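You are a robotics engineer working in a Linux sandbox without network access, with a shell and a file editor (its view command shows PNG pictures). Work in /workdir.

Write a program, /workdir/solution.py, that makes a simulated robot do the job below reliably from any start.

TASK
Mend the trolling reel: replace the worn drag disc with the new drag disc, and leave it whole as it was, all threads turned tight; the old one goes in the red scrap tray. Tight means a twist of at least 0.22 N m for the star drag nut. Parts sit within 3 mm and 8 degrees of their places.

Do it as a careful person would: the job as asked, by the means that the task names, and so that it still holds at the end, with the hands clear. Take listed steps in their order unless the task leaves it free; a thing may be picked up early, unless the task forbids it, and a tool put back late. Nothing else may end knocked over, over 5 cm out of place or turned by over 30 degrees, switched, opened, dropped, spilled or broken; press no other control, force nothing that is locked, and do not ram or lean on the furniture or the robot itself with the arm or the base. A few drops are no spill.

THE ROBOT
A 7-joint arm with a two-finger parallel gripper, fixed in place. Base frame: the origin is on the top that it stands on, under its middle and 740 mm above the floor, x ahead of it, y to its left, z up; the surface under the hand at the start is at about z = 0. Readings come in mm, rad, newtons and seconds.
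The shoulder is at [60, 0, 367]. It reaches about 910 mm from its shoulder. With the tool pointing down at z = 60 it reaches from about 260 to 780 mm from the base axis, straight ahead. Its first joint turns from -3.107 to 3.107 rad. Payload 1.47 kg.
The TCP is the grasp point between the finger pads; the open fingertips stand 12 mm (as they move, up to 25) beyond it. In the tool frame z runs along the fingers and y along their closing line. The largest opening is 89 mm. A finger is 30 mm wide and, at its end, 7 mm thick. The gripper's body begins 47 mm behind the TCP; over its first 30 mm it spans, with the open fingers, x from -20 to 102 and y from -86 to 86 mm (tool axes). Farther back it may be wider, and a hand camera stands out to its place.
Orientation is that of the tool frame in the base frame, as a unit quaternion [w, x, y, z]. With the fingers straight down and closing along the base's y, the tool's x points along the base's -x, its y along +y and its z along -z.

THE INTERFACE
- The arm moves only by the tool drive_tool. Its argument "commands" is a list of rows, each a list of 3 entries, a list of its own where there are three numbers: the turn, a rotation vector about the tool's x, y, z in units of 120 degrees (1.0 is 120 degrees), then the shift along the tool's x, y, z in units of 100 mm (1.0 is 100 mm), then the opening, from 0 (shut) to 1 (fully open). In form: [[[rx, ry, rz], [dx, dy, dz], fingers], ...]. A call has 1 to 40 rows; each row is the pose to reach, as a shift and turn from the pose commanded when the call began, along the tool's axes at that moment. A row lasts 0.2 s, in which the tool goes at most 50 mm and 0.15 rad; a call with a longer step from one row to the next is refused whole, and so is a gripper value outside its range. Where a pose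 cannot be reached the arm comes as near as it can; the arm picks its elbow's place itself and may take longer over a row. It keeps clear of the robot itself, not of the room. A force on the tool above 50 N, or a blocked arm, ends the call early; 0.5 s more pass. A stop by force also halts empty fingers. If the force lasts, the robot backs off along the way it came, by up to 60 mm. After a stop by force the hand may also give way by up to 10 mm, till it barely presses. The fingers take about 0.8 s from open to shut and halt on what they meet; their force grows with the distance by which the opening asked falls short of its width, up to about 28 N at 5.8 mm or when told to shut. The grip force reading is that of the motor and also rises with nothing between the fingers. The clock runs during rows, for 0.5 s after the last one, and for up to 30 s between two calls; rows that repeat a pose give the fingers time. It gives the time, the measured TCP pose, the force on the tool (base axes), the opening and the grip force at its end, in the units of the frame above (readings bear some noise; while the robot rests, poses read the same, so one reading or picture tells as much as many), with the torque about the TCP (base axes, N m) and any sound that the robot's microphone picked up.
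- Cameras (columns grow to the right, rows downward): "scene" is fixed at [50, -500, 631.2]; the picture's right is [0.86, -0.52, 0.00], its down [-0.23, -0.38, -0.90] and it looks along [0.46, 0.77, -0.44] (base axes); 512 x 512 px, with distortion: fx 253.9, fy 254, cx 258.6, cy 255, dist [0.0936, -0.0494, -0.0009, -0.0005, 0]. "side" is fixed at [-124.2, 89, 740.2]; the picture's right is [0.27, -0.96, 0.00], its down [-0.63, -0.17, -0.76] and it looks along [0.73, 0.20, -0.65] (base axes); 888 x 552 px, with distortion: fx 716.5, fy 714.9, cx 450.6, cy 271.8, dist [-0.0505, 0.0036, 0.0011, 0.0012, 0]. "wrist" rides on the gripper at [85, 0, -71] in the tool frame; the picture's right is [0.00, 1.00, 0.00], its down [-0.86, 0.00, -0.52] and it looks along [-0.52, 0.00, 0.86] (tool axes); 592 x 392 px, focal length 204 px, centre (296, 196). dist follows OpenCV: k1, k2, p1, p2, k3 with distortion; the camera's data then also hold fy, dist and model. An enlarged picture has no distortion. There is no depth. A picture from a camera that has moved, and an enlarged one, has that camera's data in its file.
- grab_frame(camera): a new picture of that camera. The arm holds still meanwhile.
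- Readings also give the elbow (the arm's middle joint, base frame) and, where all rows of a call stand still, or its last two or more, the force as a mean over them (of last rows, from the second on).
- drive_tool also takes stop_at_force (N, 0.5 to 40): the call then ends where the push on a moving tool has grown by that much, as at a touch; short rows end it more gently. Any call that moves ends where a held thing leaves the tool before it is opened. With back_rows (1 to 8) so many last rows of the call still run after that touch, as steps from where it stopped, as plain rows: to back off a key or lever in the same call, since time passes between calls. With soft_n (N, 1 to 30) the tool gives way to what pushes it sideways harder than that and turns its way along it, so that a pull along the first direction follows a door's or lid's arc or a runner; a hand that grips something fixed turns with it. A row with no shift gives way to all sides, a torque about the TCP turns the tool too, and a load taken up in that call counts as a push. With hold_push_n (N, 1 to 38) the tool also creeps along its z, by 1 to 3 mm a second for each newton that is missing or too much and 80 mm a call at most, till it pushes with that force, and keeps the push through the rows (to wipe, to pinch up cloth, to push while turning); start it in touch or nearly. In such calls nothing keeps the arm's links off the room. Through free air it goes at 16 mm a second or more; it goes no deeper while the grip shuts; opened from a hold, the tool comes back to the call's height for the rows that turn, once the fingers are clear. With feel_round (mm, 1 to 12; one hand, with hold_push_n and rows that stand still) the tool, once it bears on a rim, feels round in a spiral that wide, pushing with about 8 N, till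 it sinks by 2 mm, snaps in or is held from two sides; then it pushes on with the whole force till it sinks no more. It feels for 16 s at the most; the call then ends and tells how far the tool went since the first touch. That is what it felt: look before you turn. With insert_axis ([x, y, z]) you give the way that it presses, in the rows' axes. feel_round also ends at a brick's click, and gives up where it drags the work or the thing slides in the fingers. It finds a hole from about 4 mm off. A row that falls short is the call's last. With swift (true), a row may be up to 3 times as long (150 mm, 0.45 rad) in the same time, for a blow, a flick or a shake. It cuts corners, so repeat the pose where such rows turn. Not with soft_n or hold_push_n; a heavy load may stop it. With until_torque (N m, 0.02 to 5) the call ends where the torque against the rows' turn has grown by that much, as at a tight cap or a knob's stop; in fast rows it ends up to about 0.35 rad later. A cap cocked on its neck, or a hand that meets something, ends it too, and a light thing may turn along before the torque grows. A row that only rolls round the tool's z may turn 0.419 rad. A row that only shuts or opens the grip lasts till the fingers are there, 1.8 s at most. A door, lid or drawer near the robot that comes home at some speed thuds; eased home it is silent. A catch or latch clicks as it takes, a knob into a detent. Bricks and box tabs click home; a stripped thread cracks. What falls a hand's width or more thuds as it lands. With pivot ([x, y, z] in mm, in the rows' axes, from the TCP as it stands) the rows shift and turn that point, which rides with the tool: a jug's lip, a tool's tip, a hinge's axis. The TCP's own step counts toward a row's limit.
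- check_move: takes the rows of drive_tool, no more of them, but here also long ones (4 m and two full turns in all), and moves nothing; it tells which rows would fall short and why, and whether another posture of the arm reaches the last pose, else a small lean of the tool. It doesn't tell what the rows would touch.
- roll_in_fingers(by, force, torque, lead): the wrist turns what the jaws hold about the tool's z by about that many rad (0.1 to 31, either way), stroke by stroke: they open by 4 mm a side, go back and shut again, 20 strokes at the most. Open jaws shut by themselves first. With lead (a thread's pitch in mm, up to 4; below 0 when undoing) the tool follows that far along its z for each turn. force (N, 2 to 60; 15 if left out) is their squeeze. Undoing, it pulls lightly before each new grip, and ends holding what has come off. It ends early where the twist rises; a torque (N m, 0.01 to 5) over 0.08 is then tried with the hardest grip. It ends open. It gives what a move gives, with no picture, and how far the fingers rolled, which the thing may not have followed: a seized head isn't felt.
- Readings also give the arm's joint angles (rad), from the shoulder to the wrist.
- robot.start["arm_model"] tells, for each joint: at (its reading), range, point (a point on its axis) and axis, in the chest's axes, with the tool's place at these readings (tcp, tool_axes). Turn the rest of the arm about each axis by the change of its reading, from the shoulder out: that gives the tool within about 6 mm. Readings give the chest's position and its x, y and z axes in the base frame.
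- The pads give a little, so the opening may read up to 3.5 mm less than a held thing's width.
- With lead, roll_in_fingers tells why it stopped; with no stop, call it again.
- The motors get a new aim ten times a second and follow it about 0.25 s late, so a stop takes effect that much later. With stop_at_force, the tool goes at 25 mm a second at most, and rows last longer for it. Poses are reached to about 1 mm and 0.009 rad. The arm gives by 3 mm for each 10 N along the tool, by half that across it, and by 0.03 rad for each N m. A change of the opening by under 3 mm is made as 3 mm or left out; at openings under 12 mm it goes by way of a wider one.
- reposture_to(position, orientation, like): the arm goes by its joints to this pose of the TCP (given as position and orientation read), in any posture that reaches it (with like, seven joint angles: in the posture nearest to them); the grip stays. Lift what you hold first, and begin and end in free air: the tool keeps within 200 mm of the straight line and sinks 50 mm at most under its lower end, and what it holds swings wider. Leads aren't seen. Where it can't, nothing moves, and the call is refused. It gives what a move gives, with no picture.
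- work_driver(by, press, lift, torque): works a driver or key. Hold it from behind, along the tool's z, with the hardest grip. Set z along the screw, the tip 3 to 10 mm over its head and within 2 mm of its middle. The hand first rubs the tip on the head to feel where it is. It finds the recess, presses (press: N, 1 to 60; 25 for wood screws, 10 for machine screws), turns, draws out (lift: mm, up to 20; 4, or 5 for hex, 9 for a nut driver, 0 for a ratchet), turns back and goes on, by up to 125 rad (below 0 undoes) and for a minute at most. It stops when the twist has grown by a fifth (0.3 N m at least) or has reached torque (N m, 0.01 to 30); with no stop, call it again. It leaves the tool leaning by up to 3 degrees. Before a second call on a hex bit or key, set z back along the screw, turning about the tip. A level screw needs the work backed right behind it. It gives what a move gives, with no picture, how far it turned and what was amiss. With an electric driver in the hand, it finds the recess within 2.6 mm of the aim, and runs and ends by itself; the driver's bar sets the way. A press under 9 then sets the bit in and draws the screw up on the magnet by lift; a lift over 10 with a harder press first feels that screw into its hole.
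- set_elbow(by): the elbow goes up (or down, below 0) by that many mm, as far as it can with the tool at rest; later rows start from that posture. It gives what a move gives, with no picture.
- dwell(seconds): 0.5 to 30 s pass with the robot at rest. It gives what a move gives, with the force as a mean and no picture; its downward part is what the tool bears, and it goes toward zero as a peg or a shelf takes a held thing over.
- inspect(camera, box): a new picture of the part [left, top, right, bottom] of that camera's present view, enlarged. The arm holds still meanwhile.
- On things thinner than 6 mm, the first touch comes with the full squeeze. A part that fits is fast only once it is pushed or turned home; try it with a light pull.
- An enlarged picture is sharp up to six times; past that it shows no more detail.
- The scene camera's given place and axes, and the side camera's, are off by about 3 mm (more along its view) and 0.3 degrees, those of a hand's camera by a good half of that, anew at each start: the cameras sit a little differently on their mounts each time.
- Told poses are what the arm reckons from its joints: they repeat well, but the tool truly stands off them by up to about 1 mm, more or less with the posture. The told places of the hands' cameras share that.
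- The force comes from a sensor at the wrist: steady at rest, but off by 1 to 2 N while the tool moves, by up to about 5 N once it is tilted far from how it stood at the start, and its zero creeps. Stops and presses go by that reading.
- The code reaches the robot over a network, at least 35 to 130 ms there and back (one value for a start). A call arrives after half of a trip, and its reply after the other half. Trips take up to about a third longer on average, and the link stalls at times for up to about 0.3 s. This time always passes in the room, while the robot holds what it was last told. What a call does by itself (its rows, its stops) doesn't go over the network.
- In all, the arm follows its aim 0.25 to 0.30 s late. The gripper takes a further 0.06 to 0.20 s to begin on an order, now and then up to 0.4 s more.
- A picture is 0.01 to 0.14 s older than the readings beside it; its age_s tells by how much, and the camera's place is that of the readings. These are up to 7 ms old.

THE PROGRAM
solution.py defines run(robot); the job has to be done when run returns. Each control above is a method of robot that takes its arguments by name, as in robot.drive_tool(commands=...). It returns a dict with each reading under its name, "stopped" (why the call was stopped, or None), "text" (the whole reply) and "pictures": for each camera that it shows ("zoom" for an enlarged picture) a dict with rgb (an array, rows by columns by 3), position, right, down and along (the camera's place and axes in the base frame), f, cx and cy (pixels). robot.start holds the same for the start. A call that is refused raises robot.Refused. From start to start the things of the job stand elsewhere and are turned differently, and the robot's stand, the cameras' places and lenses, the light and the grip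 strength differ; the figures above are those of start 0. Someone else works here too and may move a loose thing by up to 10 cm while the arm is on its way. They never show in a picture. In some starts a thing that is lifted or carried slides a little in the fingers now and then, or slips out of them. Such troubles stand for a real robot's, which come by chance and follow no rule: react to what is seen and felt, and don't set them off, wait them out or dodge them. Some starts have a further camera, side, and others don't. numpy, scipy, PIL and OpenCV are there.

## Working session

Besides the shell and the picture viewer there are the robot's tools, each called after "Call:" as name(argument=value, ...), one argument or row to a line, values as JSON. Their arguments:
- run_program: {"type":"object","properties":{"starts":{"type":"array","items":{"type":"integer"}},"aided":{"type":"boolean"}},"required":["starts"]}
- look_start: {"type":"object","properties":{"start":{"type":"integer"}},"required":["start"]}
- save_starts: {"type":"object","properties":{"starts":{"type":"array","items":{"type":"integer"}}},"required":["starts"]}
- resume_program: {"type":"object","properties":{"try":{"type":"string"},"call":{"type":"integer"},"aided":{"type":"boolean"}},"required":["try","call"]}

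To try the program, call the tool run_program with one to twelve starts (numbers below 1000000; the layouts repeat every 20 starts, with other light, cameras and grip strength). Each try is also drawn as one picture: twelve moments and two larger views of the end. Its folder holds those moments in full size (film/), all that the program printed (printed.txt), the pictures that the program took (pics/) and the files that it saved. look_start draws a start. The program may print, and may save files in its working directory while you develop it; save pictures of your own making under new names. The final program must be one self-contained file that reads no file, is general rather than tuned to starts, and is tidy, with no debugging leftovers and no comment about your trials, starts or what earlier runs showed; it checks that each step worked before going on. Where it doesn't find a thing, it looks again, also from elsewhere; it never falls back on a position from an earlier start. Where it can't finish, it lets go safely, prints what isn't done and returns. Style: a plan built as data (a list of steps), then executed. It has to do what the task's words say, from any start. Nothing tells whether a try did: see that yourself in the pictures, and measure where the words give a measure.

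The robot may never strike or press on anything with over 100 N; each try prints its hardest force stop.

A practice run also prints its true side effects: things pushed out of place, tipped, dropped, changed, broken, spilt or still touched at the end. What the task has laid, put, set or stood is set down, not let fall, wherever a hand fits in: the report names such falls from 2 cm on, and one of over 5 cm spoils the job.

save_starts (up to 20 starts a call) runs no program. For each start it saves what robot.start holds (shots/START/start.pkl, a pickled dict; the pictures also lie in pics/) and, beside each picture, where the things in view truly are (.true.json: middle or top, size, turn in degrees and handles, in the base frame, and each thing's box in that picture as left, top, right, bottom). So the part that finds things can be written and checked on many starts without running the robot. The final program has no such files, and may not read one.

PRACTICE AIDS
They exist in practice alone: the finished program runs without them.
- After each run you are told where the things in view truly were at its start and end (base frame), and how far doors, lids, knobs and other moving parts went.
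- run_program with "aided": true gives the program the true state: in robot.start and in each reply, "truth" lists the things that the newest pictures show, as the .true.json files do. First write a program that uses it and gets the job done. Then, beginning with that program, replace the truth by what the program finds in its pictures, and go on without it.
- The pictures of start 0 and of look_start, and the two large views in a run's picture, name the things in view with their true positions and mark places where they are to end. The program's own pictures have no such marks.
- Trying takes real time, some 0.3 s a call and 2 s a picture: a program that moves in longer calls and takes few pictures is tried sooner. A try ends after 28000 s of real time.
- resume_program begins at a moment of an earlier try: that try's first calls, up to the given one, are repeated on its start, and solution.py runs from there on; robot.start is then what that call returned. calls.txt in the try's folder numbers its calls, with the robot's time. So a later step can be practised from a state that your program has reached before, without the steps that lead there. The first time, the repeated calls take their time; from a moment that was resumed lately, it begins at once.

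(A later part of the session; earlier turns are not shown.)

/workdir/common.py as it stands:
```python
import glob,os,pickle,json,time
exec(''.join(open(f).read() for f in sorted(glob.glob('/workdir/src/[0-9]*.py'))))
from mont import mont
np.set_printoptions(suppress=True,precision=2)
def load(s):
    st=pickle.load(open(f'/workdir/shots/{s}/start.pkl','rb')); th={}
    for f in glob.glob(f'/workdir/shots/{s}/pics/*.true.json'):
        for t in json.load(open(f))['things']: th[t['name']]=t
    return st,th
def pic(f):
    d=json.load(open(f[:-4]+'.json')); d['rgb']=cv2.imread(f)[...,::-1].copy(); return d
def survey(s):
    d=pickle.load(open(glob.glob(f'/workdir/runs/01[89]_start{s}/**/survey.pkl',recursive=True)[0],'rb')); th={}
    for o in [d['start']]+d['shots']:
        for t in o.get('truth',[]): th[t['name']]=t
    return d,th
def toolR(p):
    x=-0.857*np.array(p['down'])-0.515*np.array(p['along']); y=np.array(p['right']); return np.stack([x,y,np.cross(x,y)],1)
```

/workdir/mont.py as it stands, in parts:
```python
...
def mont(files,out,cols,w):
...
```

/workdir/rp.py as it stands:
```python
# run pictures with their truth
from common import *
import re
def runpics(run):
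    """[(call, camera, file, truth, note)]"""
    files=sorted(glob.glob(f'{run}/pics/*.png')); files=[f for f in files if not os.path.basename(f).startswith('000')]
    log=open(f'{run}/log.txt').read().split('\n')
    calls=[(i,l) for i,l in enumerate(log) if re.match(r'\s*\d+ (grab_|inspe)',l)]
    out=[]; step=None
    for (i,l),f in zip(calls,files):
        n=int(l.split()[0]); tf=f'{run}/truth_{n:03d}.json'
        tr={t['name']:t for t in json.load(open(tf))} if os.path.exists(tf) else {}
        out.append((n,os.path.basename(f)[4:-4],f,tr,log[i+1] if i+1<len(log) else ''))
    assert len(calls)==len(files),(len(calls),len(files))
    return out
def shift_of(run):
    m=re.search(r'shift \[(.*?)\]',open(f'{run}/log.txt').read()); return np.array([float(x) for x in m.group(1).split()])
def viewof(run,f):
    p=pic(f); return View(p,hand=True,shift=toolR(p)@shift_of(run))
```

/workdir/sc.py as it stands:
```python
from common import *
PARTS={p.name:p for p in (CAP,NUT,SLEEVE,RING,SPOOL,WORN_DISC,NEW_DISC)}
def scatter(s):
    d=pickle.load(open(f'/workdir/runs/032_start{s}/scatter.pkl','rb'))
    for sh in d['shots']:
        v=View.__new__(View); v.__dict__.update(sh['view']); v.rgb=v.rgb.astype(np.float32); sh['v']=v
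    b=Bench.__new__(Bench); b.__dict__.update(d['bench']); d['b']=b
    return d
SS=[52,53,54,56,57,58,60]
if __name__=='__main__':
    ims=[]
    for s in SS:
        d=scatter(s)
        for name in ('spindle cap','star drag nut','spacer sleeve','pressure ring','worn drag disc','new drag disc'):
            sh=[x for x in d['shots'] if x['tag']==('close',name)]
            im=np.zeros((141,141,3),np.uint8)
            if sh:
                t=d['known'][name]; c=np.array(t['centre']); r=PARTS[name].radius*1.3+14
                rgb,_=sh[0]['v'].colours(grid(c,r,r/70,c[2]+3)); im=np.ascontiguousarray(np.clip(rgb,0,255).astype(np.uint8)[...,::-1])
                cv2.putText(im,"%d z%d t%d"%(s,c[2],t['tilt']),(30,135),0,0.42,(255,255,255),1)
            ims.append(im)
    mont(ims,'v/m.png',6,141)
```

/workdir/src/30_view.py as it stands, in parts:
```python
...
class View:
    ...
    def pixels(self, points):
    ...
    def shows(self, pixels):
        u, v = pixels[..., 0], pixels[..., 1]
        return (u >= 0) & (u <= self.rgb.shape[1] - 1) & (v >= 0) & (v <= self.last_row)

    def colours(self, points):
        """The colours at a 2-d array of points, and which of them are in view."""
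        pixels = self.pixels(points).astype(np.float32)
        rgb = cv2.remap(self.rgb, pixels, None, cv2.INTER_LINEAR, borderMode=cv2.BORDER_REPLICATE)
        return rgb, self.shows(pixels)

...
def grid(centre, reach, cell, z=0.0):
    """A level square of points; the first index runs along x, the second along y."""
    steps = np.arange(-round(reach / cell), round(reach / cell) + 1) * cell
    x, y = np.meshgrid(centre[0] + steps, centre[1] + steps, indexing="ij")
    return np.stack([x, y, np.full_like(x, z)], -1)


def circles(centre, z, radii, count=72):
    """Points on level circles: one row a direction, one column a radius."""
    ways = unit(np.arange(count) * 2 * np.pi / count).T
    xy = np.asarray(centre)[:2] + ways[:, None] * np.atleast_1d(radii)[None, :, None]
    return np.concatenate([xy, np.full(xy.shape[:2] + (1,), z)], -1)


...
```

```bash
cd /workdir && grep -B3 -E "j5,6 [-0-9.]* (-0\.[0-9]|0\.[01])" runs/040_start172/log.txt | grep -v grab | cut -c1-120 | sed 's/F\[.*Tz[-0-9.]*//' | head -14; for d in runs/039_*; do grep -o "j5,6 [-0-9.]* [-0-9.]*" $d/log.txt | awk 'BEGIN{m=9}{a=$2<0?-$2:$2; if(a>M)M=a; if($3<m)m=$3} END{printf "%s/%s  ",M,m}'; done
cat > edge3.py <<'EOF'
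from sc import *
from rp import runpics, viewof
ims=[]; run='runs/040_start174'; c=np.array((154,-445,15.))
for n,cam,f,tr,nx in runpics(run):
    if cam!='wrist' or 'SPOT pressure' not in nx: continue
    v=viewof(run,f)
    if v.shows(v.pixels(circles(c,c[2],25,8))).all() and len(ims)<6:
        im=np.ascontiguousarray(np.clip(v.colours(grid(c,30,0.4,c[2]))[0],0,255).astype(np.uint8)[...,::-1])
        cv2.putText(im,nx.split()[3]+" z%.0f"%v.origin[2],(20,145),0,0.4,(255,255,255),1); ims.append(im)
mont(ims,'v/m.png',6,151)
EOF
python3 edge3.py
```

```text
  88 drive4 stop_at=4 t174 p[330.0,284.7,140.1]  w42.0 j3,7 0.1 -1.3 j5,6 -0.0 0.5
  89 drive7 stop_at=10 t176 p[330.3,285.1,170.5]  w42.0 j3,7 0.1 -1.3 j5,6 -0.0 0.6
   HEADING 19 (bearing 19) [ 0.   0.  18.5]
  90 drive20  t180 p[362.1,101.4,55.7]  w42.0 j3,7 -0.0 -0.1 j5,6 0.1 0.1
  91 drive24 stop_at=3 t184 p[362.8,101.4,25.7]  w42.0 j3,7 0.0 -0.1 j5,6 0.1 -0.0 | stopped in row
  92 drive1  t184 p[362.7,101.4,25.7]  w42.0 j3,7 0.0 -0.1 j5,6 0.1 -0.0
  93 drive1  t185 p[362.7,101.4,25.7]  w55.9 j3,7 0.0 -0.1 j5,6 0.1 -0.0
--
 109 drive1  t231 p[330.1,285.5,113.0]  w20.1 j3,7 0.1 0.9 j5,6 -0.1 0.4
 110 drive12 stop_at=10 t234 p[330.5,285.3,172.5]  w20.1 j3,7 0.1 0.8 j5,6 -0.0 0.6
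   HEADING 22 (bearing 22) [ 0.   0.  20.3]
 111 drive10  t237 p[330.0,109.6,56.7]  w20.1 j3,7 -0.1 -0.1 j5,6 0.2 0.1
 112 drive24 stop_at=3 t240 p[329.7,109.7,27.0]  w20.1 j3,7 0.0 -0.2 j5,6 0.2 -0.1 | stopped in row
 113 drive1  t241 p[329.6,109.6,27.0]  w20.1 j3,7 0.0 -0.2 j5,6 0.2 -0.1
1.0/-0.0  0.7/0.0  1.2/-0.1  1.6/0.0  0.7/-0.3  1.3/-0.0  0.4/0.2  0.8/-0.1  1.5/-0.0  2/-0.0  
```

View /workdir/v/m.png

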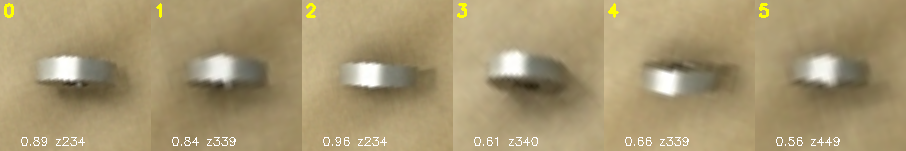

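```bash
cd /workdir; ls; cat build.sh; wc -l src/*; cat src/00_head.py src/10_const.py src/20_arm.py
```

```text
build.sh
cap1.py
cap2.py
capt.py
cfg.py
clean_v1.py
cols.py
common.py
crops.py
det.py
det2.py
det3.py
dev.py
dev_survey.py
drops.py
ds.py
edge.py
edge2.py
edge3.py
edgetest.py
ev.sh
fp.py
lg.sh
lib0.py
log.txt
mont.py
moved.py
pics
res.py
rp.py
runs
sc.py
scatter.py
shots
slips.py
solution.py
sp.sh
src
src_v1
src_v2
src_v3
start0
summ.py
t1.py
t10.py
t2.py
t3.py
t4.py
t5.py
t6.py
t7.py
t8.py
t9.py
tail.py
tumble.py
v
#!/bin/bash
cd /workdir; cat src/[0-9]*.py "$@" > solution.py
   15 src/00_head.py
   66 src/10_const.py
  216 src/20_arm.py
  305 src/30_view.py
  683 src/40_job.py
   52 src/50_plan.py
 1337 total
"""Mend the trolling reel: strip its spindle, swap the drag disc, build it up again.

Lengths are in mm and angles in rad, in the base frame unless a name says otherwise.
The hand's *heading* is the direction of the tool's x (the camera's side) seen from
above; its *lean* tips the hand's body towards that side, about the jaws' closing line.
"""
from contextlib import suppress
from dataclasses import dataclass, replace
from itertools import chain, product

import cv2
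import numpy as np
from scipy import ndimage
from scipy.spatial.transform import Rotation

SHOULDER = np.array([60.0, 0.0])
MAX_REACH = 760.0
MAX_ROLL = 2.2           # of the heading, to either side of the bearing
MAX_OPENING = 89.0
ROW_TURN, ROW_SHIFT, ROWS_A_CALL = np.radians(120), 100.0, 36
CAMERA_OUT = 85.0        # the hand camera's place along the tool's x
FINGERS_BELOW = 0.06     # the fingers show below this slope in the hand camera

SURVEY_HEIGHT = 380.0    # of the TCP, over everything on the table
CLEAR_HEIGHT = 145.0     # what is above this passes over the spindle
JAW_PLAY = 14.0          # the jaws open this much wider than a part
THIRD = 2 * np.pi / 3

SPINDLE_TOP = 127.0
PITCH, THREAD_TURNS = 1.25, 6.0
NUT_HUB = 13.5           # its radius between the spokes
TIGHT = 0.38             # N m, with a margin over the 0.22 asked for
DISC_LEAN = np.radians(30)       # upright, the palm would meet the spindle before a disc is home
LEANING_HOLD = (5.6, 0.0, 18.2)  # a part's middle in the leaning hand's frame
BASE_RADIUS, BASE_TOP = 110.0, 18.0  # the reel's base with its brackets
STAND_RADIUS, STAND_SEAT, STAND_TOP = 34.0, 14.0, 24.0
TRAY_SIZE, TRAY_RIM, TRAY_FLOOR = (90.0, 110.0), 22.0, 4.0

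UPRIGHT, LYING, INVERTED = range(3)
PAD_CORNER = -10.0                  # a part that is to be tipped is held here along the tool's x
TIP_LEAN = np.radians(-65)          # a part that is set down tipped so far settles on its next side
TIP_TURNS = (-1.9, -1.5, 1.5, 1.9)  # at these headings off the bearing, the wrist can lean so far
TIP_REACH = (450.0, 590.0)          # and at these distances from the shoulder


@dataclass(frozen=True)
class Part:
    name: str
    seat: float      # height of its underside in the whole reel
    height: float
    radius: float
    width: float     # between the jaws
    depth: float     # of its middle beyond the TCP in the upright hand
    rim: tuple       # (radius, foot, top) of its clearest round outline, above its underside
    face: float      # height of its largest upper face above its underside
    tint: tuple      # that face's log brightness, red over green and green over blue, less the table's
    likeness: float  # of outline and tint, from which on a thing is taken for this part
    sides: int = 0   # ways in which the jaws can take it; 0 for any
    loose: float = 0.0  # how far above its seat it rests till it is pushed or screwed on


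CAP = Part("spindle cap", 119, 16, 8, 16, 19.5, (8, 0, 12), 11, (-0.6, 0.85, -0.09), 0.25, loose=1.0)
NUT = Part("star drag nut", 100, 14, 21, 42, 18.5, (4, 14, 14), 14, (-0.95, -0.08, -0.18), 0.17,
           sides=6, loose=PITCH * THREAD_TURNS)
SLEEVE = Part("spacer sleeve", 86, 14, 10, 20, 20.3, (5, 14, 14), 14, (0.35, -0.11, -0.22), 0.4)
RING = Part("pressure ring", 78, 8, 15.6, 31, 22.1, (5, 8, 8), 8, (0.15, -0.11, -0.22), 0.4)
SPOOL = Part("reel spool", 40, 46, 50, 36, 29.5, (5, 38, 38), 26, (-0.2, 0.04, 0.33), 0.13, sides=2)
WORN_DISC = Part("worn drag disc", 34, 6, 23.4, 46.5, 21.8, (23.4, 0, 6), 6, (-0.7, -0.01, -0.13), 0.22)
NEW_DISC = Part("new drag disc", 34, 6, 23.4, 46.5, 21.8, (23.4, 0, 6), 6, (0.0, 0.07, 0.14), 0.25)
DISCS = (WORN_DISC, NEW_DISC)

# stacks of cylinders (radius, foot, top, colour), from the bottom up
TABLE = (160, 139, 102)
STAND_MODEL = [(50, 0, 0, TABLE), (STAND_RADIUS, 0, 6, (90, 60, 38)), (23.4, 14, 20, (175, 140, 90)),
               (5, 20, 24, (90, 58, 35))]
REEL_MODEL = [
    (110, 0, 0, TABLE), (68, 0, 18, (93, 64, 38)), (56, 18, 34, (32, 23, 14)),
    (50, 40, 43, (50, 42, 15)), (44, 43, 62, (64, 78, 30)), (50, 62, 66, (125, 103, 50)),
    (18, 66, 78, (110, 79, 28)), (16, 78, 86, (112, 97, 68)), (10, 86, 100, (132, 124, 112)),
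    (17, 100, 114, (68, 58, 47)), (8, 119, 135, (142, 62, 48)),
]
# ---------------------------------------------------------------- geometry


def wrap(angle, period=2 * np.pi):
    return (angle + period / 2) % period - period / 2


def unit(angle):
    return np.array([np.cos(angle), np.sin(angle)])


def at(xy, z):
    return np.array([xy[0], xy[1], z], float)


def distance(a, b):
    """Distance seen from above."""
    return np.linalg.norm(np.asarray(a)[..., :2] - np.asarray(b)[..., :2], axis=-1)


def bearing(place):
    """Direction from the shoulder: the heading at which the wrist is mid-range."""
    return np.arctan2(place[1] - SHOULDER[1], place[0] - SHOULDER[0])


def attitude(heading, lean=0.0):
    """The tool's axes, as columns."""
    return Rotation.from_euler("ZXY", [heading, np.pi, -lean]).as_matrix()


def fingertip(opening):
    """How far the fingertips stand beyond the TCP; they swing forward as they shut."""
    return np.interp(opening, [20, 32, 42, 48, 56, 70, 89], [25.3, 24.8, 24.1, 23.2, 22.0, 18.7, 12.2])


# ---------------------------------------------------------------- the arm


class Arm:
    """Absolute moves on top of drive_tool, whose rows count from the commanded pose."""

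    def __init__(self, robot):
        self.robot = robot
        self.reading = robot.start
        self.jaws = min(1.0, self.width / MAX_OPENING)
        self.aim, self.aim_axes = self.position, self.axes
        self.snaps = 0  # how many have been heard

    @property
    def position(self):
        return np.array(self.reading["position"], float)

    @property
    def axes(self):
        w, x, y, z = self.reading["orientation"]
        return Rotation.from_quat([x, y, z, w]).as_matrix()

    @property
    def width(self):
        return self.reading["width"]

    @property
    def force(self):
        return np.array(self.reading["wrist_force"], float)

    @property
    def twist(self):
        return self.reading["ft_torque"][2]

    @property
    def heading(self):
        """The heading, unwound so that it also tells which way the wrist is rolled."""
        rough = bearing(self.position) - self.reading["joint angles"][6]
        return rough + wrap(np.arctan2(self.aim_axes[0, 1], -self.aim_axes[1, 1]) - rough)

    @property
    def lean(self):
        return np.arctan2(-self.aim_axes[2, 0], -self.aim_axes[2, 2])

    def row(self, position, axes):
        turn = Rotation.from_matrix(self.aim_axes.T @ axes).as_rotvec()
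        shift = self.aim_axes.T @ (position - self.aim)
        return [(turn / ROW_TURN).tolist(), (shift / ROW_SHIFT).tolist(), self.jaws]

    def drive(self, rows, **options):
        """Run rows; tells whether they ran to their end."""
        self.reading = self.robot.drive_tool(commands=rows, **options)
        self.snaps += "heard: snap" in self.reading["text"]
        return not self.reading["stopped"]

    def trust_reading(self, share=1.0):
        """Draw the record of the commanded pose towards the measured one."""
        self.aim = self.aim + share * (self.position - self.aim)
        turn = Rotation.from_matrix(self.aim_axes.T @ self.axes).as_rotvec()
        self.aim_axes = self.aim_axes @ Rotation.from_rotvec(share * turn).as_matrix()

    def follow(self, poses, **options):
        """Go through poses, one a row; tells whether the last one was reached."""
        for first in range(0, len(poses), ROWS_A_CALL):
            batch = poses[first:first + ROWS_A_CALL]
            if self.drive([self.row(*pose) for pose in batch], **options):
                self.aim, self.aim_axes = batch[-1]
                continue
            if "row's line" in self.reading["stopped"]:
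                line = batch[-1][0] - self.aim
                self.aim = self.aim + line * ((self.position - self.aim) @ line) / max(line @ line, 1e-6)
            else:
                self.trust_reading()
            return False
        return True

    def line(self, start, end, step):
        """Poses from one (position, heading, lean) to another, in rows that the arm accepts."""
        turn = np.hypot(end[1] - start[1], end[2] - start[2])
        count = int(np.ceil(max(np.linalg.norm(end[0] - start[0]) / step, turn / 0.125, 1e-6)))
        return [(start[0] + (end[0] - start[0]) * k,
                 attitude(start[1] + (end[1] - start[1]) * k, start[2] + (end[2] - start[2]) * k))
                for k in np.arange(1, count + 1) / count]

    def route(self, stops, step):
        """Poses through stops; the first ones undo any sideways tilt of the hand."""
        here = (self.aim, self.heading, self.lean)
        tilt = Rotation.from_matrix(self.aim_axes.T @ attitude(*here[1:])).as_rotvec()
        count = int(np.ceil((np.linalg.norm(tilt) - 0.02) / 0.1))
        poses = [(self.aim, self.aim_axes @ Rotation.from_rotvec(tilt * (k + 1) / count).as_matrix())
                 for k in range(count)]
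        for position, heading, lean in stops:
            if heading is None:
                heading = here[1]
            else:
                heading = bearing(position) + wrap(heading - bearing(position))
            there = (np.asarray(position, float), heading, here[2] if lean is None else lean)
            poses += self.line(here, there, step)
            poses.append(poses[-1])
            here = there
        return poses

    def travel(self, *stops, step=40.0):
        """Go through free air by way of stops (position, heading, lean); None keeps an angle."""
        done = self.follow(self.route(stops, step))
        if done:
            off = np.linalg.norm(self.position - self.aim)
            self.trust_reading(1.0 if off > 2.0 else 0.25)
            done = off < 8.0
        return done

    def can_reach(self, position, heading, lean):
        poses = self.route([(at(position, self.aim[2]), heading, lean)], 400.0)[::-4][::-1]
        rows = [self.row(*pose) for pose in poses + [(position, poses[-1][1])]]
        return "would fall short" not in self.robot.check_move(commands=rows)

    def slide(self, position, force, gently=0.0):
        """Go straight till the push has grown by force, the last mm gently; tells whether it arrived."""
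        way = np.asarray(position, float) - self.aim
        length = max(np.linalg.norm(way), 1e-6)
        brisk = max(length - gently, 0.0)
        marks = np.concatenate([np.linspace(0, brisk, int(np.ceil(brisk / 5)) + 1)[1:],
                                np.linspace(brisk, length, int(np.ceil((length - brisk) / 1.5)) + 1)[1:]])
        return self.follow([(self.aim + way * mark / length, self.aim_axes) for mark in marks], stop_at_force=force)

    def rise(self, by, force, gently=0.0):
        return self.slide(self.aim + (0, 0, by), force, gently)

    def roll(self, by, rise=0.0, step=0.4, **options):
        """Turn the upright hand, anticlockwise from above; tells whether it went all the way."""
        count = int(np.ceil(abs(by) / step - 1e-6)) or 1
        rows = [[[0, 0, -by * k / count / ROW_TURN], [0, 0, -rise * k / count / ROW_SHIFT], self.jaws]
                for k in range(1, count + 1)]
        if not self.drive(rows + rows[-1:], **options):
            self.trust_reading()
            return False
        self.aim = self.aim + (0, 0, rise)
        self.aim_axes = self.aim_axes @ Rotation.from_rotvec([0, 0, -by]).as_matrix()
        return True

    def feel_for_hole(self):
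        """Bear down lightly and feel round till the held thing sinks."""
        self.drive([self.row(self.aim, self.aim_axes)] * 3, hold_push_n=6, feel_round=4,
                   insert_axis=(-self.aim_axes[2]).tolist())
        self.trust_reading()

    def press_till_snap(self, limit, slack):
        """Push down ever harder and ease off again; tells whether something snapped.

        A loaded arm creeps sideways, so each step also gives way to the sideways force.
        """
        start, snaps, drift = self.aim, self.snaps, np.zeros(2)
        for _ in range(40):
            push = self.force - slack
            if self.snaps > snaps or push[2] > limit:
                break
            drift += 0.07 * push[:2]
            self.follow([(self.aim + at(np.clip(drift + 0.15 * push[:2], -1, 1), -1.3), self.aim_axes)] * 2)
        self.follow(self.route([(start, None, None)], 4.0))
        return self.snaps > snaps

    def set_jaws(self, opening):
        """The opening for the rows to come."""
        self.jaws = float(np.clip(opening / MAX_OPENING, 0.0, 1.0))

    def grip(self, opening):
        self.set_jaws(opening)
        self.drive([self.row(self.aim, self.aim_axes)])

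    def tuck_elbow(self):
        """Bring the elbow back over the line from shoulder to hand, with the hand where it is."""
        joints, ahead = self.reading["joint angles"], bearing(self.position)
        swing = (np.array(self.reading["elbow"][:2]) - SHOULDER) @ unit(ahead + np.pi / 2)
        if abs(swing) > 45 or abs(joints[2]) > 0.6:
            with suppress(self.robot.Refused):
                self.reading = self.robot.reposture_to(
                    position=self.reading["position"], orientation=self.reading["orientation"],
                    like=[ahead, 0, 0, joints[3], 0, joints[5], ahead - self.heading])
                self.trust_reading()
```

```bash
cd /workdir; cat src/30_view.py
```

```text
# ---------------------------------------------------------------- pictures


class View:
    """One picture with its camera: relates places in the base frame to pixels."""

    def __init__(self, picture, hand=False, shift=0.0):
        self.rgb = np.asarray(picture["rgb"], np.float32)
        self.origin = np.asarray(picture["position"], float) + shift
        self.axes = np.array([picture["right"], picture["down"], picture["along"]], float)
        self.focal = np.array([picture["f"], picture.get("fy", picture["f"])], float)
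        self.centre = np.array([picture["cx"], picture["cy"]], float) - 0.5
        self.dist = list(picture.get("dist", [0.0] * 5))
        self.last_row = self.rgb.shape[0] - 1
        if hand:
            self.last_row = min(self.last_row, self.centre[1] + FINGERS_BELOW * self.focal[1])

    def pixels(self, points):
        local = (np.asarray(points, float) - self.origin) @ self.axes.T
        depth = np.maximum(local[..., 2], 1e-3)
        x, y = local[..., 0] / depth, local[..., 1] / depth
        k1, k2, p1, p2, k3 = self.dist
        r2 = np.minimum(x * x + y * y, 3.2)
        gain = 1 + r2 * (k1 + r2 * (k2 + r2 * k3))
        bent = np.stack([x * gain + 2 * p1 * x * y + p2 * (r2 + 2 * x * x),
                         y * gain + p1 * (r2 + 2 * y * y) + 2 * p2 * x * y], -1)
        return np.where((r2 < 3.2)[..., None], bent * self.focal + self.centre, -10.0)

    def shows(self, pixels):
        u, v = pixels[..., 0], pixels[..., 1]
        return (u >= 0) & (u <= self.rgb.shape[1] - 1) & (v >= 0) & (v <= self.last_row)

    def colours(self, points):
        """The colours at a 2-d array of points, and which of them are in view."""
        pixels = self.pixels(points).astype(np.float32)
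        rgb = cv2.remap(self.rgb, pixels, None, cv2.INTER_LINEAR, borderMode=cv2.BORDER_REPLICATE)
        return rgb, self.shows(pixels)

    def carried(self, point, z):
        """Where the line of sight through a point meets the level z."""
        ray = np.asarray(point, float) - self.origin
        return self.origin + ray * (z - self.origin[2]) / ray[2]


def grid(centre, reach, cell, z=0.0):
    """A level square of points; the first index runs along x, the second along y."""
    steps = np.arange(-round(reach / cell), round(reach / cell) + 1) * cell
    x, y = np.meshgrid(centre[0] + steps, centre[1] + steps, indexing="ij")
    return np.stack([x, y, np.full_like(x, z)], -1)


def circles(centre, z, radii, count=72):
    """Points on level circles: one row a direction, one column a radius."""
    ways = unit(np.arange(count) * 2 * np.pi / count).T
    xy = np.asarray(centre)[:2] + ways[:, None] * np.atleast_1d(radii)[None, :, None]
    return np.concatenate([xy, np.full(xy.shape[:2] + (1,), z)], -1)


def redness(rgb):
    return (rgb[..., 0] - rgb[..., 1]) / (rgb[..., 0] + rgb[..., 1] + 20)


def peaks(score, floor, apart, most):
    """Indices of the highest local maxima."""
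    found = np.argwhere((score == ndimage.maximum_filter(score, apart)) & (score > floor))
    return [tuple(i) for i in found[np.argsort(-score[tuple(found.T)])[:most]]]


def likeness(view, xy, model):
    """How well a stack of coloured cylinders standing at xy explains the picture, up to 1."""
    outlines = [view.pixels(np.concatenate([circles(xy, z, radius, 24)[:, 0] for z in (foot, top)]))
                for radius, foot, top, _ in model]
    every = np.concatenate(outlines)
    if view.shows(every).mean() < 0.7 or every.min() == -10.0:
        return 0.0
    low = np.maximum(np.floor(every.min(0)).astype(int) - 1, 0)
    high = np.minimum(np.ceil(every.max(0)).astype(int) + 2, [view.rgb.shape[1], int(view.last_row)])
    seen = view.rgb[low[1]:high[1], low[0]:high[0]]
    label = np.zeros(seen.shape[:2], np.uint8)
    for index, outline in enumerate(outlines, 1):
        cv2.fillConvexPoly(label, cv2.convexHull(((outline - low) * 16).astype(np.int32)), index, shift=4)
    inside = label[label > 0]
    weight = np.bincount(inside)[inside, None] ** -0.5

    def features(rgb):
        light = rgb.mean(1, keepdims=True)
        values = np.hstack([0.4 * light, rgb - light])
        values = (values - (values * weight).sum(0) / weight.sum()) * np.sqrt(weight)
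        return values / (np.linalg.norm(values) + 1e-6)

    drawn = np.array([colour for *_, colour in model], float)[inside - 1]
    return float((features(drawn) * features(seen[label > 0])).sum())


def climb(score, start, steps):
    """Walk uphill on a function of a place, in ever smaller steps; gives (score, place)."""
    best = (score(start), np.asarray(start, float))
    for step in steps:
        for _ in range(8):
            near = max(((score(xy), xy) for xy in circles(best[1], 0, step, 4)[:, 0, :2]), key=lambda s: s[0])
            if near[0] <= best[0]:
                break
            best = near
    return best


def spot_reel(view):
    """(likeness, place) of the dark clump within reach that looks most like the reel."""
    points = grid(SHOULDER, MAX_REACH + 100, 15.0, 30.0)
    rgb, shown = view.colours(points)
    light = np.log(rgb.mean(-1) + 10)
    dark = ndimage.gaussian_filter(light, 6) - ndimage.gaussian_filter(light, 2) > 0.1
    in_reach = (distance(points, SHOULDER) < MAX_REACH) & (distance(points, (0, 0)) > 240)

    def score(xy):
        return likeness(view, xy, REEL_MODEL)

    places = sorted(points[dark & shown & in_reach][:, :2], key=score)
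    return max((climb(score, xy, (8, 3)) for xy in places[-6:]), key=lambda spot: spot[0], default=(0.0, None))


def spot_tray(view, reel):
    """The red tray's middle and the direction of its long side, or None."""
    points = grid(reel, 600, 2.5, TRAY_RIM)
    rgb, shown = view.colours(points)
    red = ndimage.gaussian_filter(redness(rgb), 0.7) * shown
    best, found = np.inf, None
    for level in (0.34, 0.28, 0.22):
        labels, count = ndimage.label(ndimage.binary_opening(ndimage.binary_fill_holes(red > level), iterations=2))
        for label in np.flatnonzero(np.bincount(labels.ravel())[1:] * 2.5 ** 2 > 6000) + 1:
            patch = points[labels == label][:, :2].astype(np.float32)
            middle, sides, turn = cv2.minAreaRect(patch)
            misfit = np.abs(np.sort(sides) - TRAY_SIZE).max()
            filled = len(patch) * 2.5 ** 2 / np.prod(sides)
            if misfit < min(best, 45) and filled > 0.8 and distance(middle, reel) > 90:
                best, found = misfit, (np.array(middle), np.radians(turn + 90 * (sides[0] < sides[1])))
    return found


def outline(view, xy, radius, foot, top):
    """How sharply the picture changes across the outline of an upright cylinder at xy."""
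    points = circles(xy, top, [radius - 1.0, radius + 1.0])
    near = (points[:, 1, :2] - points[:, 0, :2]) @ (view.origin[:2] - xy) > 2.0 * radius
    points[near, :, 2] = foot
    rgb, shown = view.colours(points)
    return np.mean(np.sqrt(np.linalg.norm(rgb[:, 0] - rgb[:, 1], axis=-1)) * shown.all(1))


def centre_on(view, guess, reach, radius, foot, top):
    """The exact place of an upright cylinder that stands within reach of the guess."""
    def score(xy):
        return outline(view, xy, radius, foot, top)

    return climb(score, max(grid(guess, reach, 1.5)[..., :2].reshape(-1, 2), key=score), (0.8, 0.3, 0.1))[1]


def spokes(view, xy, top):
    """The star nut's six dark spokes as a complex number whose angle is six times theirs."""
    light = view.colours(circles(xy, top - 2, [16, 18, 20]))[0].max(-1).mean(1)
    return -(light * np.exp(6j * np.linspace(0, 2 * np.pi, len(light), endpoint=False))).mean() / (light.std() + 1)


def knobs(view, xy, top):
    """The spool's two white knobs as a complex number whose angle is twice theirs."""
    blue = view.colours(circles(xy, top, [36, 38, 40], 180))[0][..., 2].mean(1)
    white = np.maximum(blue - (np.median(blue) + blue.max()) / 2, 0)
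    return (white * np.exp(2j * np.linspace(0, 2 * np.pi, len(white), endpoint=False))).sum() / (white.sum() + 1e-6)


def cap_on_side(view, xy, z):
    """If the cap's outline is square: its middle, and the direction of its top, where the corners are rounded."""
    points = grid(xy, 15, 0.25, z)
    red = ndimage.gaussian_filter(redness(view.colours(points)[0]), 1.0)
    labels = ndimage.label(red >= np.percentile(red, [20, 90]).mean())[0]
    central = np.unique(labels[(distance(points, xy) < 6) & (labels > 0)])
    if not central.size:
        return None
    extents = (points[np.isin(labels, central), :2] @ unit(np.radians(np.arange(0, 360, 5)))).max(0)
    waves = np.conj(np.fft.rfft(extents)) * 2 / len(extents)
    turns = np.angle(-waves[4]) / 4 + np.arange(4) * np.pi / 2
    top = turns[np.argmax((waves[3] * np.exp(-3j * turns)).real)]
    return (np.array([waves[1].real, waves[1].imag]), top) if abs(waves[4]) > 0.4 else None


def tints(rgb):
    """Brightness and colour, in a form in which a cast or a change of exposure is a mere offset."""
    logs = np.log(rgb + 15)
    return np.stack([logs.mean(-1), logs[..., 0] - logs[..., 1], logs[..., 1] - logs[..., 2]], -1)


def slopes(values):
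    """The gradient as a complex number, squared so that an edge reads the same from both sides."""
    dx, dy = np.gradient(values, axis=(0, 1))
    return (dx + 1j * dy) ** 2


def ways_to_lie(part, on_side):
    """The (posture, turn) in which a part is looked for."""
    if on_side:
        return [(LYING, turn) for turn in np.radians(np.arange(0, 180, 7.5))]
    ways = [(UPRIGHT, turn) for turn in np.radians(np.arange(0, 60 if part is NUT else 1, 6))]
    return ways + [(INVERTED, 0.0)] if part is CAP else ways


def silhouette(part, posture, turn, cell):
    """How far the points of a grid lie inside the part's outline, seen from above."""
    points = grid((0, 0), 1.25 * part.radius + 4, cell)[..., :2]
    if posture == LYING:
        along, across = abs(points @ unit(turn)), abs(points @ unit(turn + np.pi / 2))
        inside = np.minimum(part.height / 2 - along, part.radius - across)
        return np.minimum(inside, np.maximum(NUT_HUB - across, 4.5 - along)) if part is NUT else inside
    radii = distance(points, (0, 0))
    inside = part.radius - radii
    if part is NUT:
        across = abs(points @ unit(turn + np.pi / 2 + np.arange(3) * np.pi / 3)).min(-1)
        return np.minimum(inside, np.maximum(NUT_HUB - radii, 3.2 - across))
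    bored = posture == INVERTED or part not in (CAP, SPOOL)
    return np.minimum(inside, radii - 4.6) if bored else inside


def part_scores(view, part, around, reach, foot, on_side=False):
    """Places near another, how much each has the part's outline and colour (1 is enough), and how it would lie."""
    def mean(values, weight):
        return cv2.filter2D(np.float32(values), -1, np.float32(weight))

    rgb, shown = view.colours(grid(view.origin, 200, 8.0))
    table = np.median(tints(rgb[shown]), axis=0)
    cell = 1.0 if reach < 100 else 2.0
    points = grid(around, reach + part.radius + 7, cell, foot + (part.radius if on_side else part.face))
    rgb, shown = view.colours(points)
    seen = tints(rgb) - table
    edges = slopes(ndimage.gaussian_filter(seen, (0.7, 0.7, 0))).sum(-1)
    edges *= shown / (abs(edges) + 0.00015 * cell)
    spread = np.array([0.45, 0.08, 0.08]) + 0.3 * np.abs(part.tint) * (0, 1, 1)
    coloured = np.exp(-0.5 * np.minimum((((seen - part.tint) / spread) ** 2).sum(-1), 4))
    ways, scores = ways_to_lie(part, on_side), []
    for way in ways:
        inside = silhouette(part, *way, cell) / cell
        rim = slopes(inside) * np.exp(-(inside / 0.8) ** 2)
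        face, beside = np.clip(inside, 0, 1), np.clip(1.5 - abs(inside + 1.5), 0, 1)
        outlined = (mean(edges.real, rim.real) + mean(edges.imag, rim.imag)) / abs(rim).sum()
        scores.append(outlined.clip(0) * mean(coloured, face / face.sum() - 0.5 * beside / beside.sum()))
    near = distance(points, around) < reach
    scores = np.array(scores)[:, near] / part.likeness
    return points[near][:, :2], scores.max(0), np.array(ways)[scores.argmax(0)]


def spot_stand(view, around, reach):
    """(likeness, place) of the new disc on its stand."""
    points = grid(around, reach, 4.0, 10.0)
    rgb, shown = view.colours(points)
    light = np.log(rgb.mean(-1) + 10)
    radii = distance(grid((0, 0), 48, 4.0), (0, 0))
    ring, rest = abs(radii - 30) < 4, (abs(radii - 14) < 6) | (abs(radii - 44) < 4)
    ringed = ndimage.correlate(light, rest / rest.sum() - ring / ring.sum()) * shown
    return max((climb(lambda xy: likeness(view, xy, STAND_MODEL), points[index][:2], (4, 1.5))
                for index in peaks(ringed, 0.05, 5, 25)), key=lambda spot: spot[0], default=(0.0, None))


def bare_table(view, points, cell):
    """Which of these points show smooth wood of the table's colour."""
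    rgb, shown = view.colours(points)
    logs = ndimage.gaussian_filter(np.log(rgb + 10), (0.7, 0.7, 0))
    smooth = shown & (np.hypot(*np.gradient(logs, cell, axis=(0, 1))).max(-1) < 0.021)
    tint = np.stack([logs[..., 0] - logs[..., 1], logs[..., 1] - logs[..., 2], logs.mean(-1)], -1)
    wooden = smooth & (tint[..., 1] > 0.15)
    if not wooden.any():
        return wooden
    tint -= np.median(tint[wooden], axis=0)
    return smooth & (abs(tint[..., 0]) < 0.06) & (tint[..., 1] > -0.22) & (tint[..., 2] > -0.7)


class Bench:
    """A map of the table around the reel: how far each place is from things in the way."""

    CELL, REACH = 4.0, 520.0

    def __init__(self, views, reel):
        points = grid(reel, self.REACH, self.CELL)
        self.corner = points[0, 0, :2]
        bare = np.any([bare_table(view, points, self.CELL) for view in views], axis=0)
        labels = ndimage.label(ndimage.binary_opening(bare, iterations=2))[0]
        bare = labels == np.argmax(np.bincount(labels[distance(points, reel) < 250], minlength=2)[1:]) + 1
        bare |= ~ndimage.binary_opening(~bare, iterations=2)
        self.low = self.spread(~bare) - self.spread(bare)
        core = self.spread(bare | (distance(points, reel) < 125)) > 75
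        self.tall = self.spread(core) - 75
        self.things = {}  # name: (place, radius, top)

    def spread(self, mask):
        return ndimage.distance_transform_edt(~mask) * self.CELL

    def room(self, points, but=None):
        """How far, seen from above, points are from the nearest thing that reaches up to them; below 0 inside."""
        points = np.atleast_2d(points)
        index = ((points[:, :2] - self.corner) / self.CELL).T
        low, tall = (ndimage.map_coordinates(field, index, order=1) for field in (self.low, self.tall))
        gaps = [tall, np.where(points[:, 2] < 17, low, np.inf)]
        gaps += [np.where(points[:, 2] < top + 1, distance(points, xy) - radius, np.inf)
                 for name, (xy, radius, top) in self.things.items() if name != but]
        return np.min(gaps, axis=0)

    def headroom(self, places):
        """How far places are from the nearest thing that is taller than the reel."""
        return self.room(np.insert(np.atleast_2d(places)[:, :2], 2, CLEAR_HEIGHT, axis=1))
```

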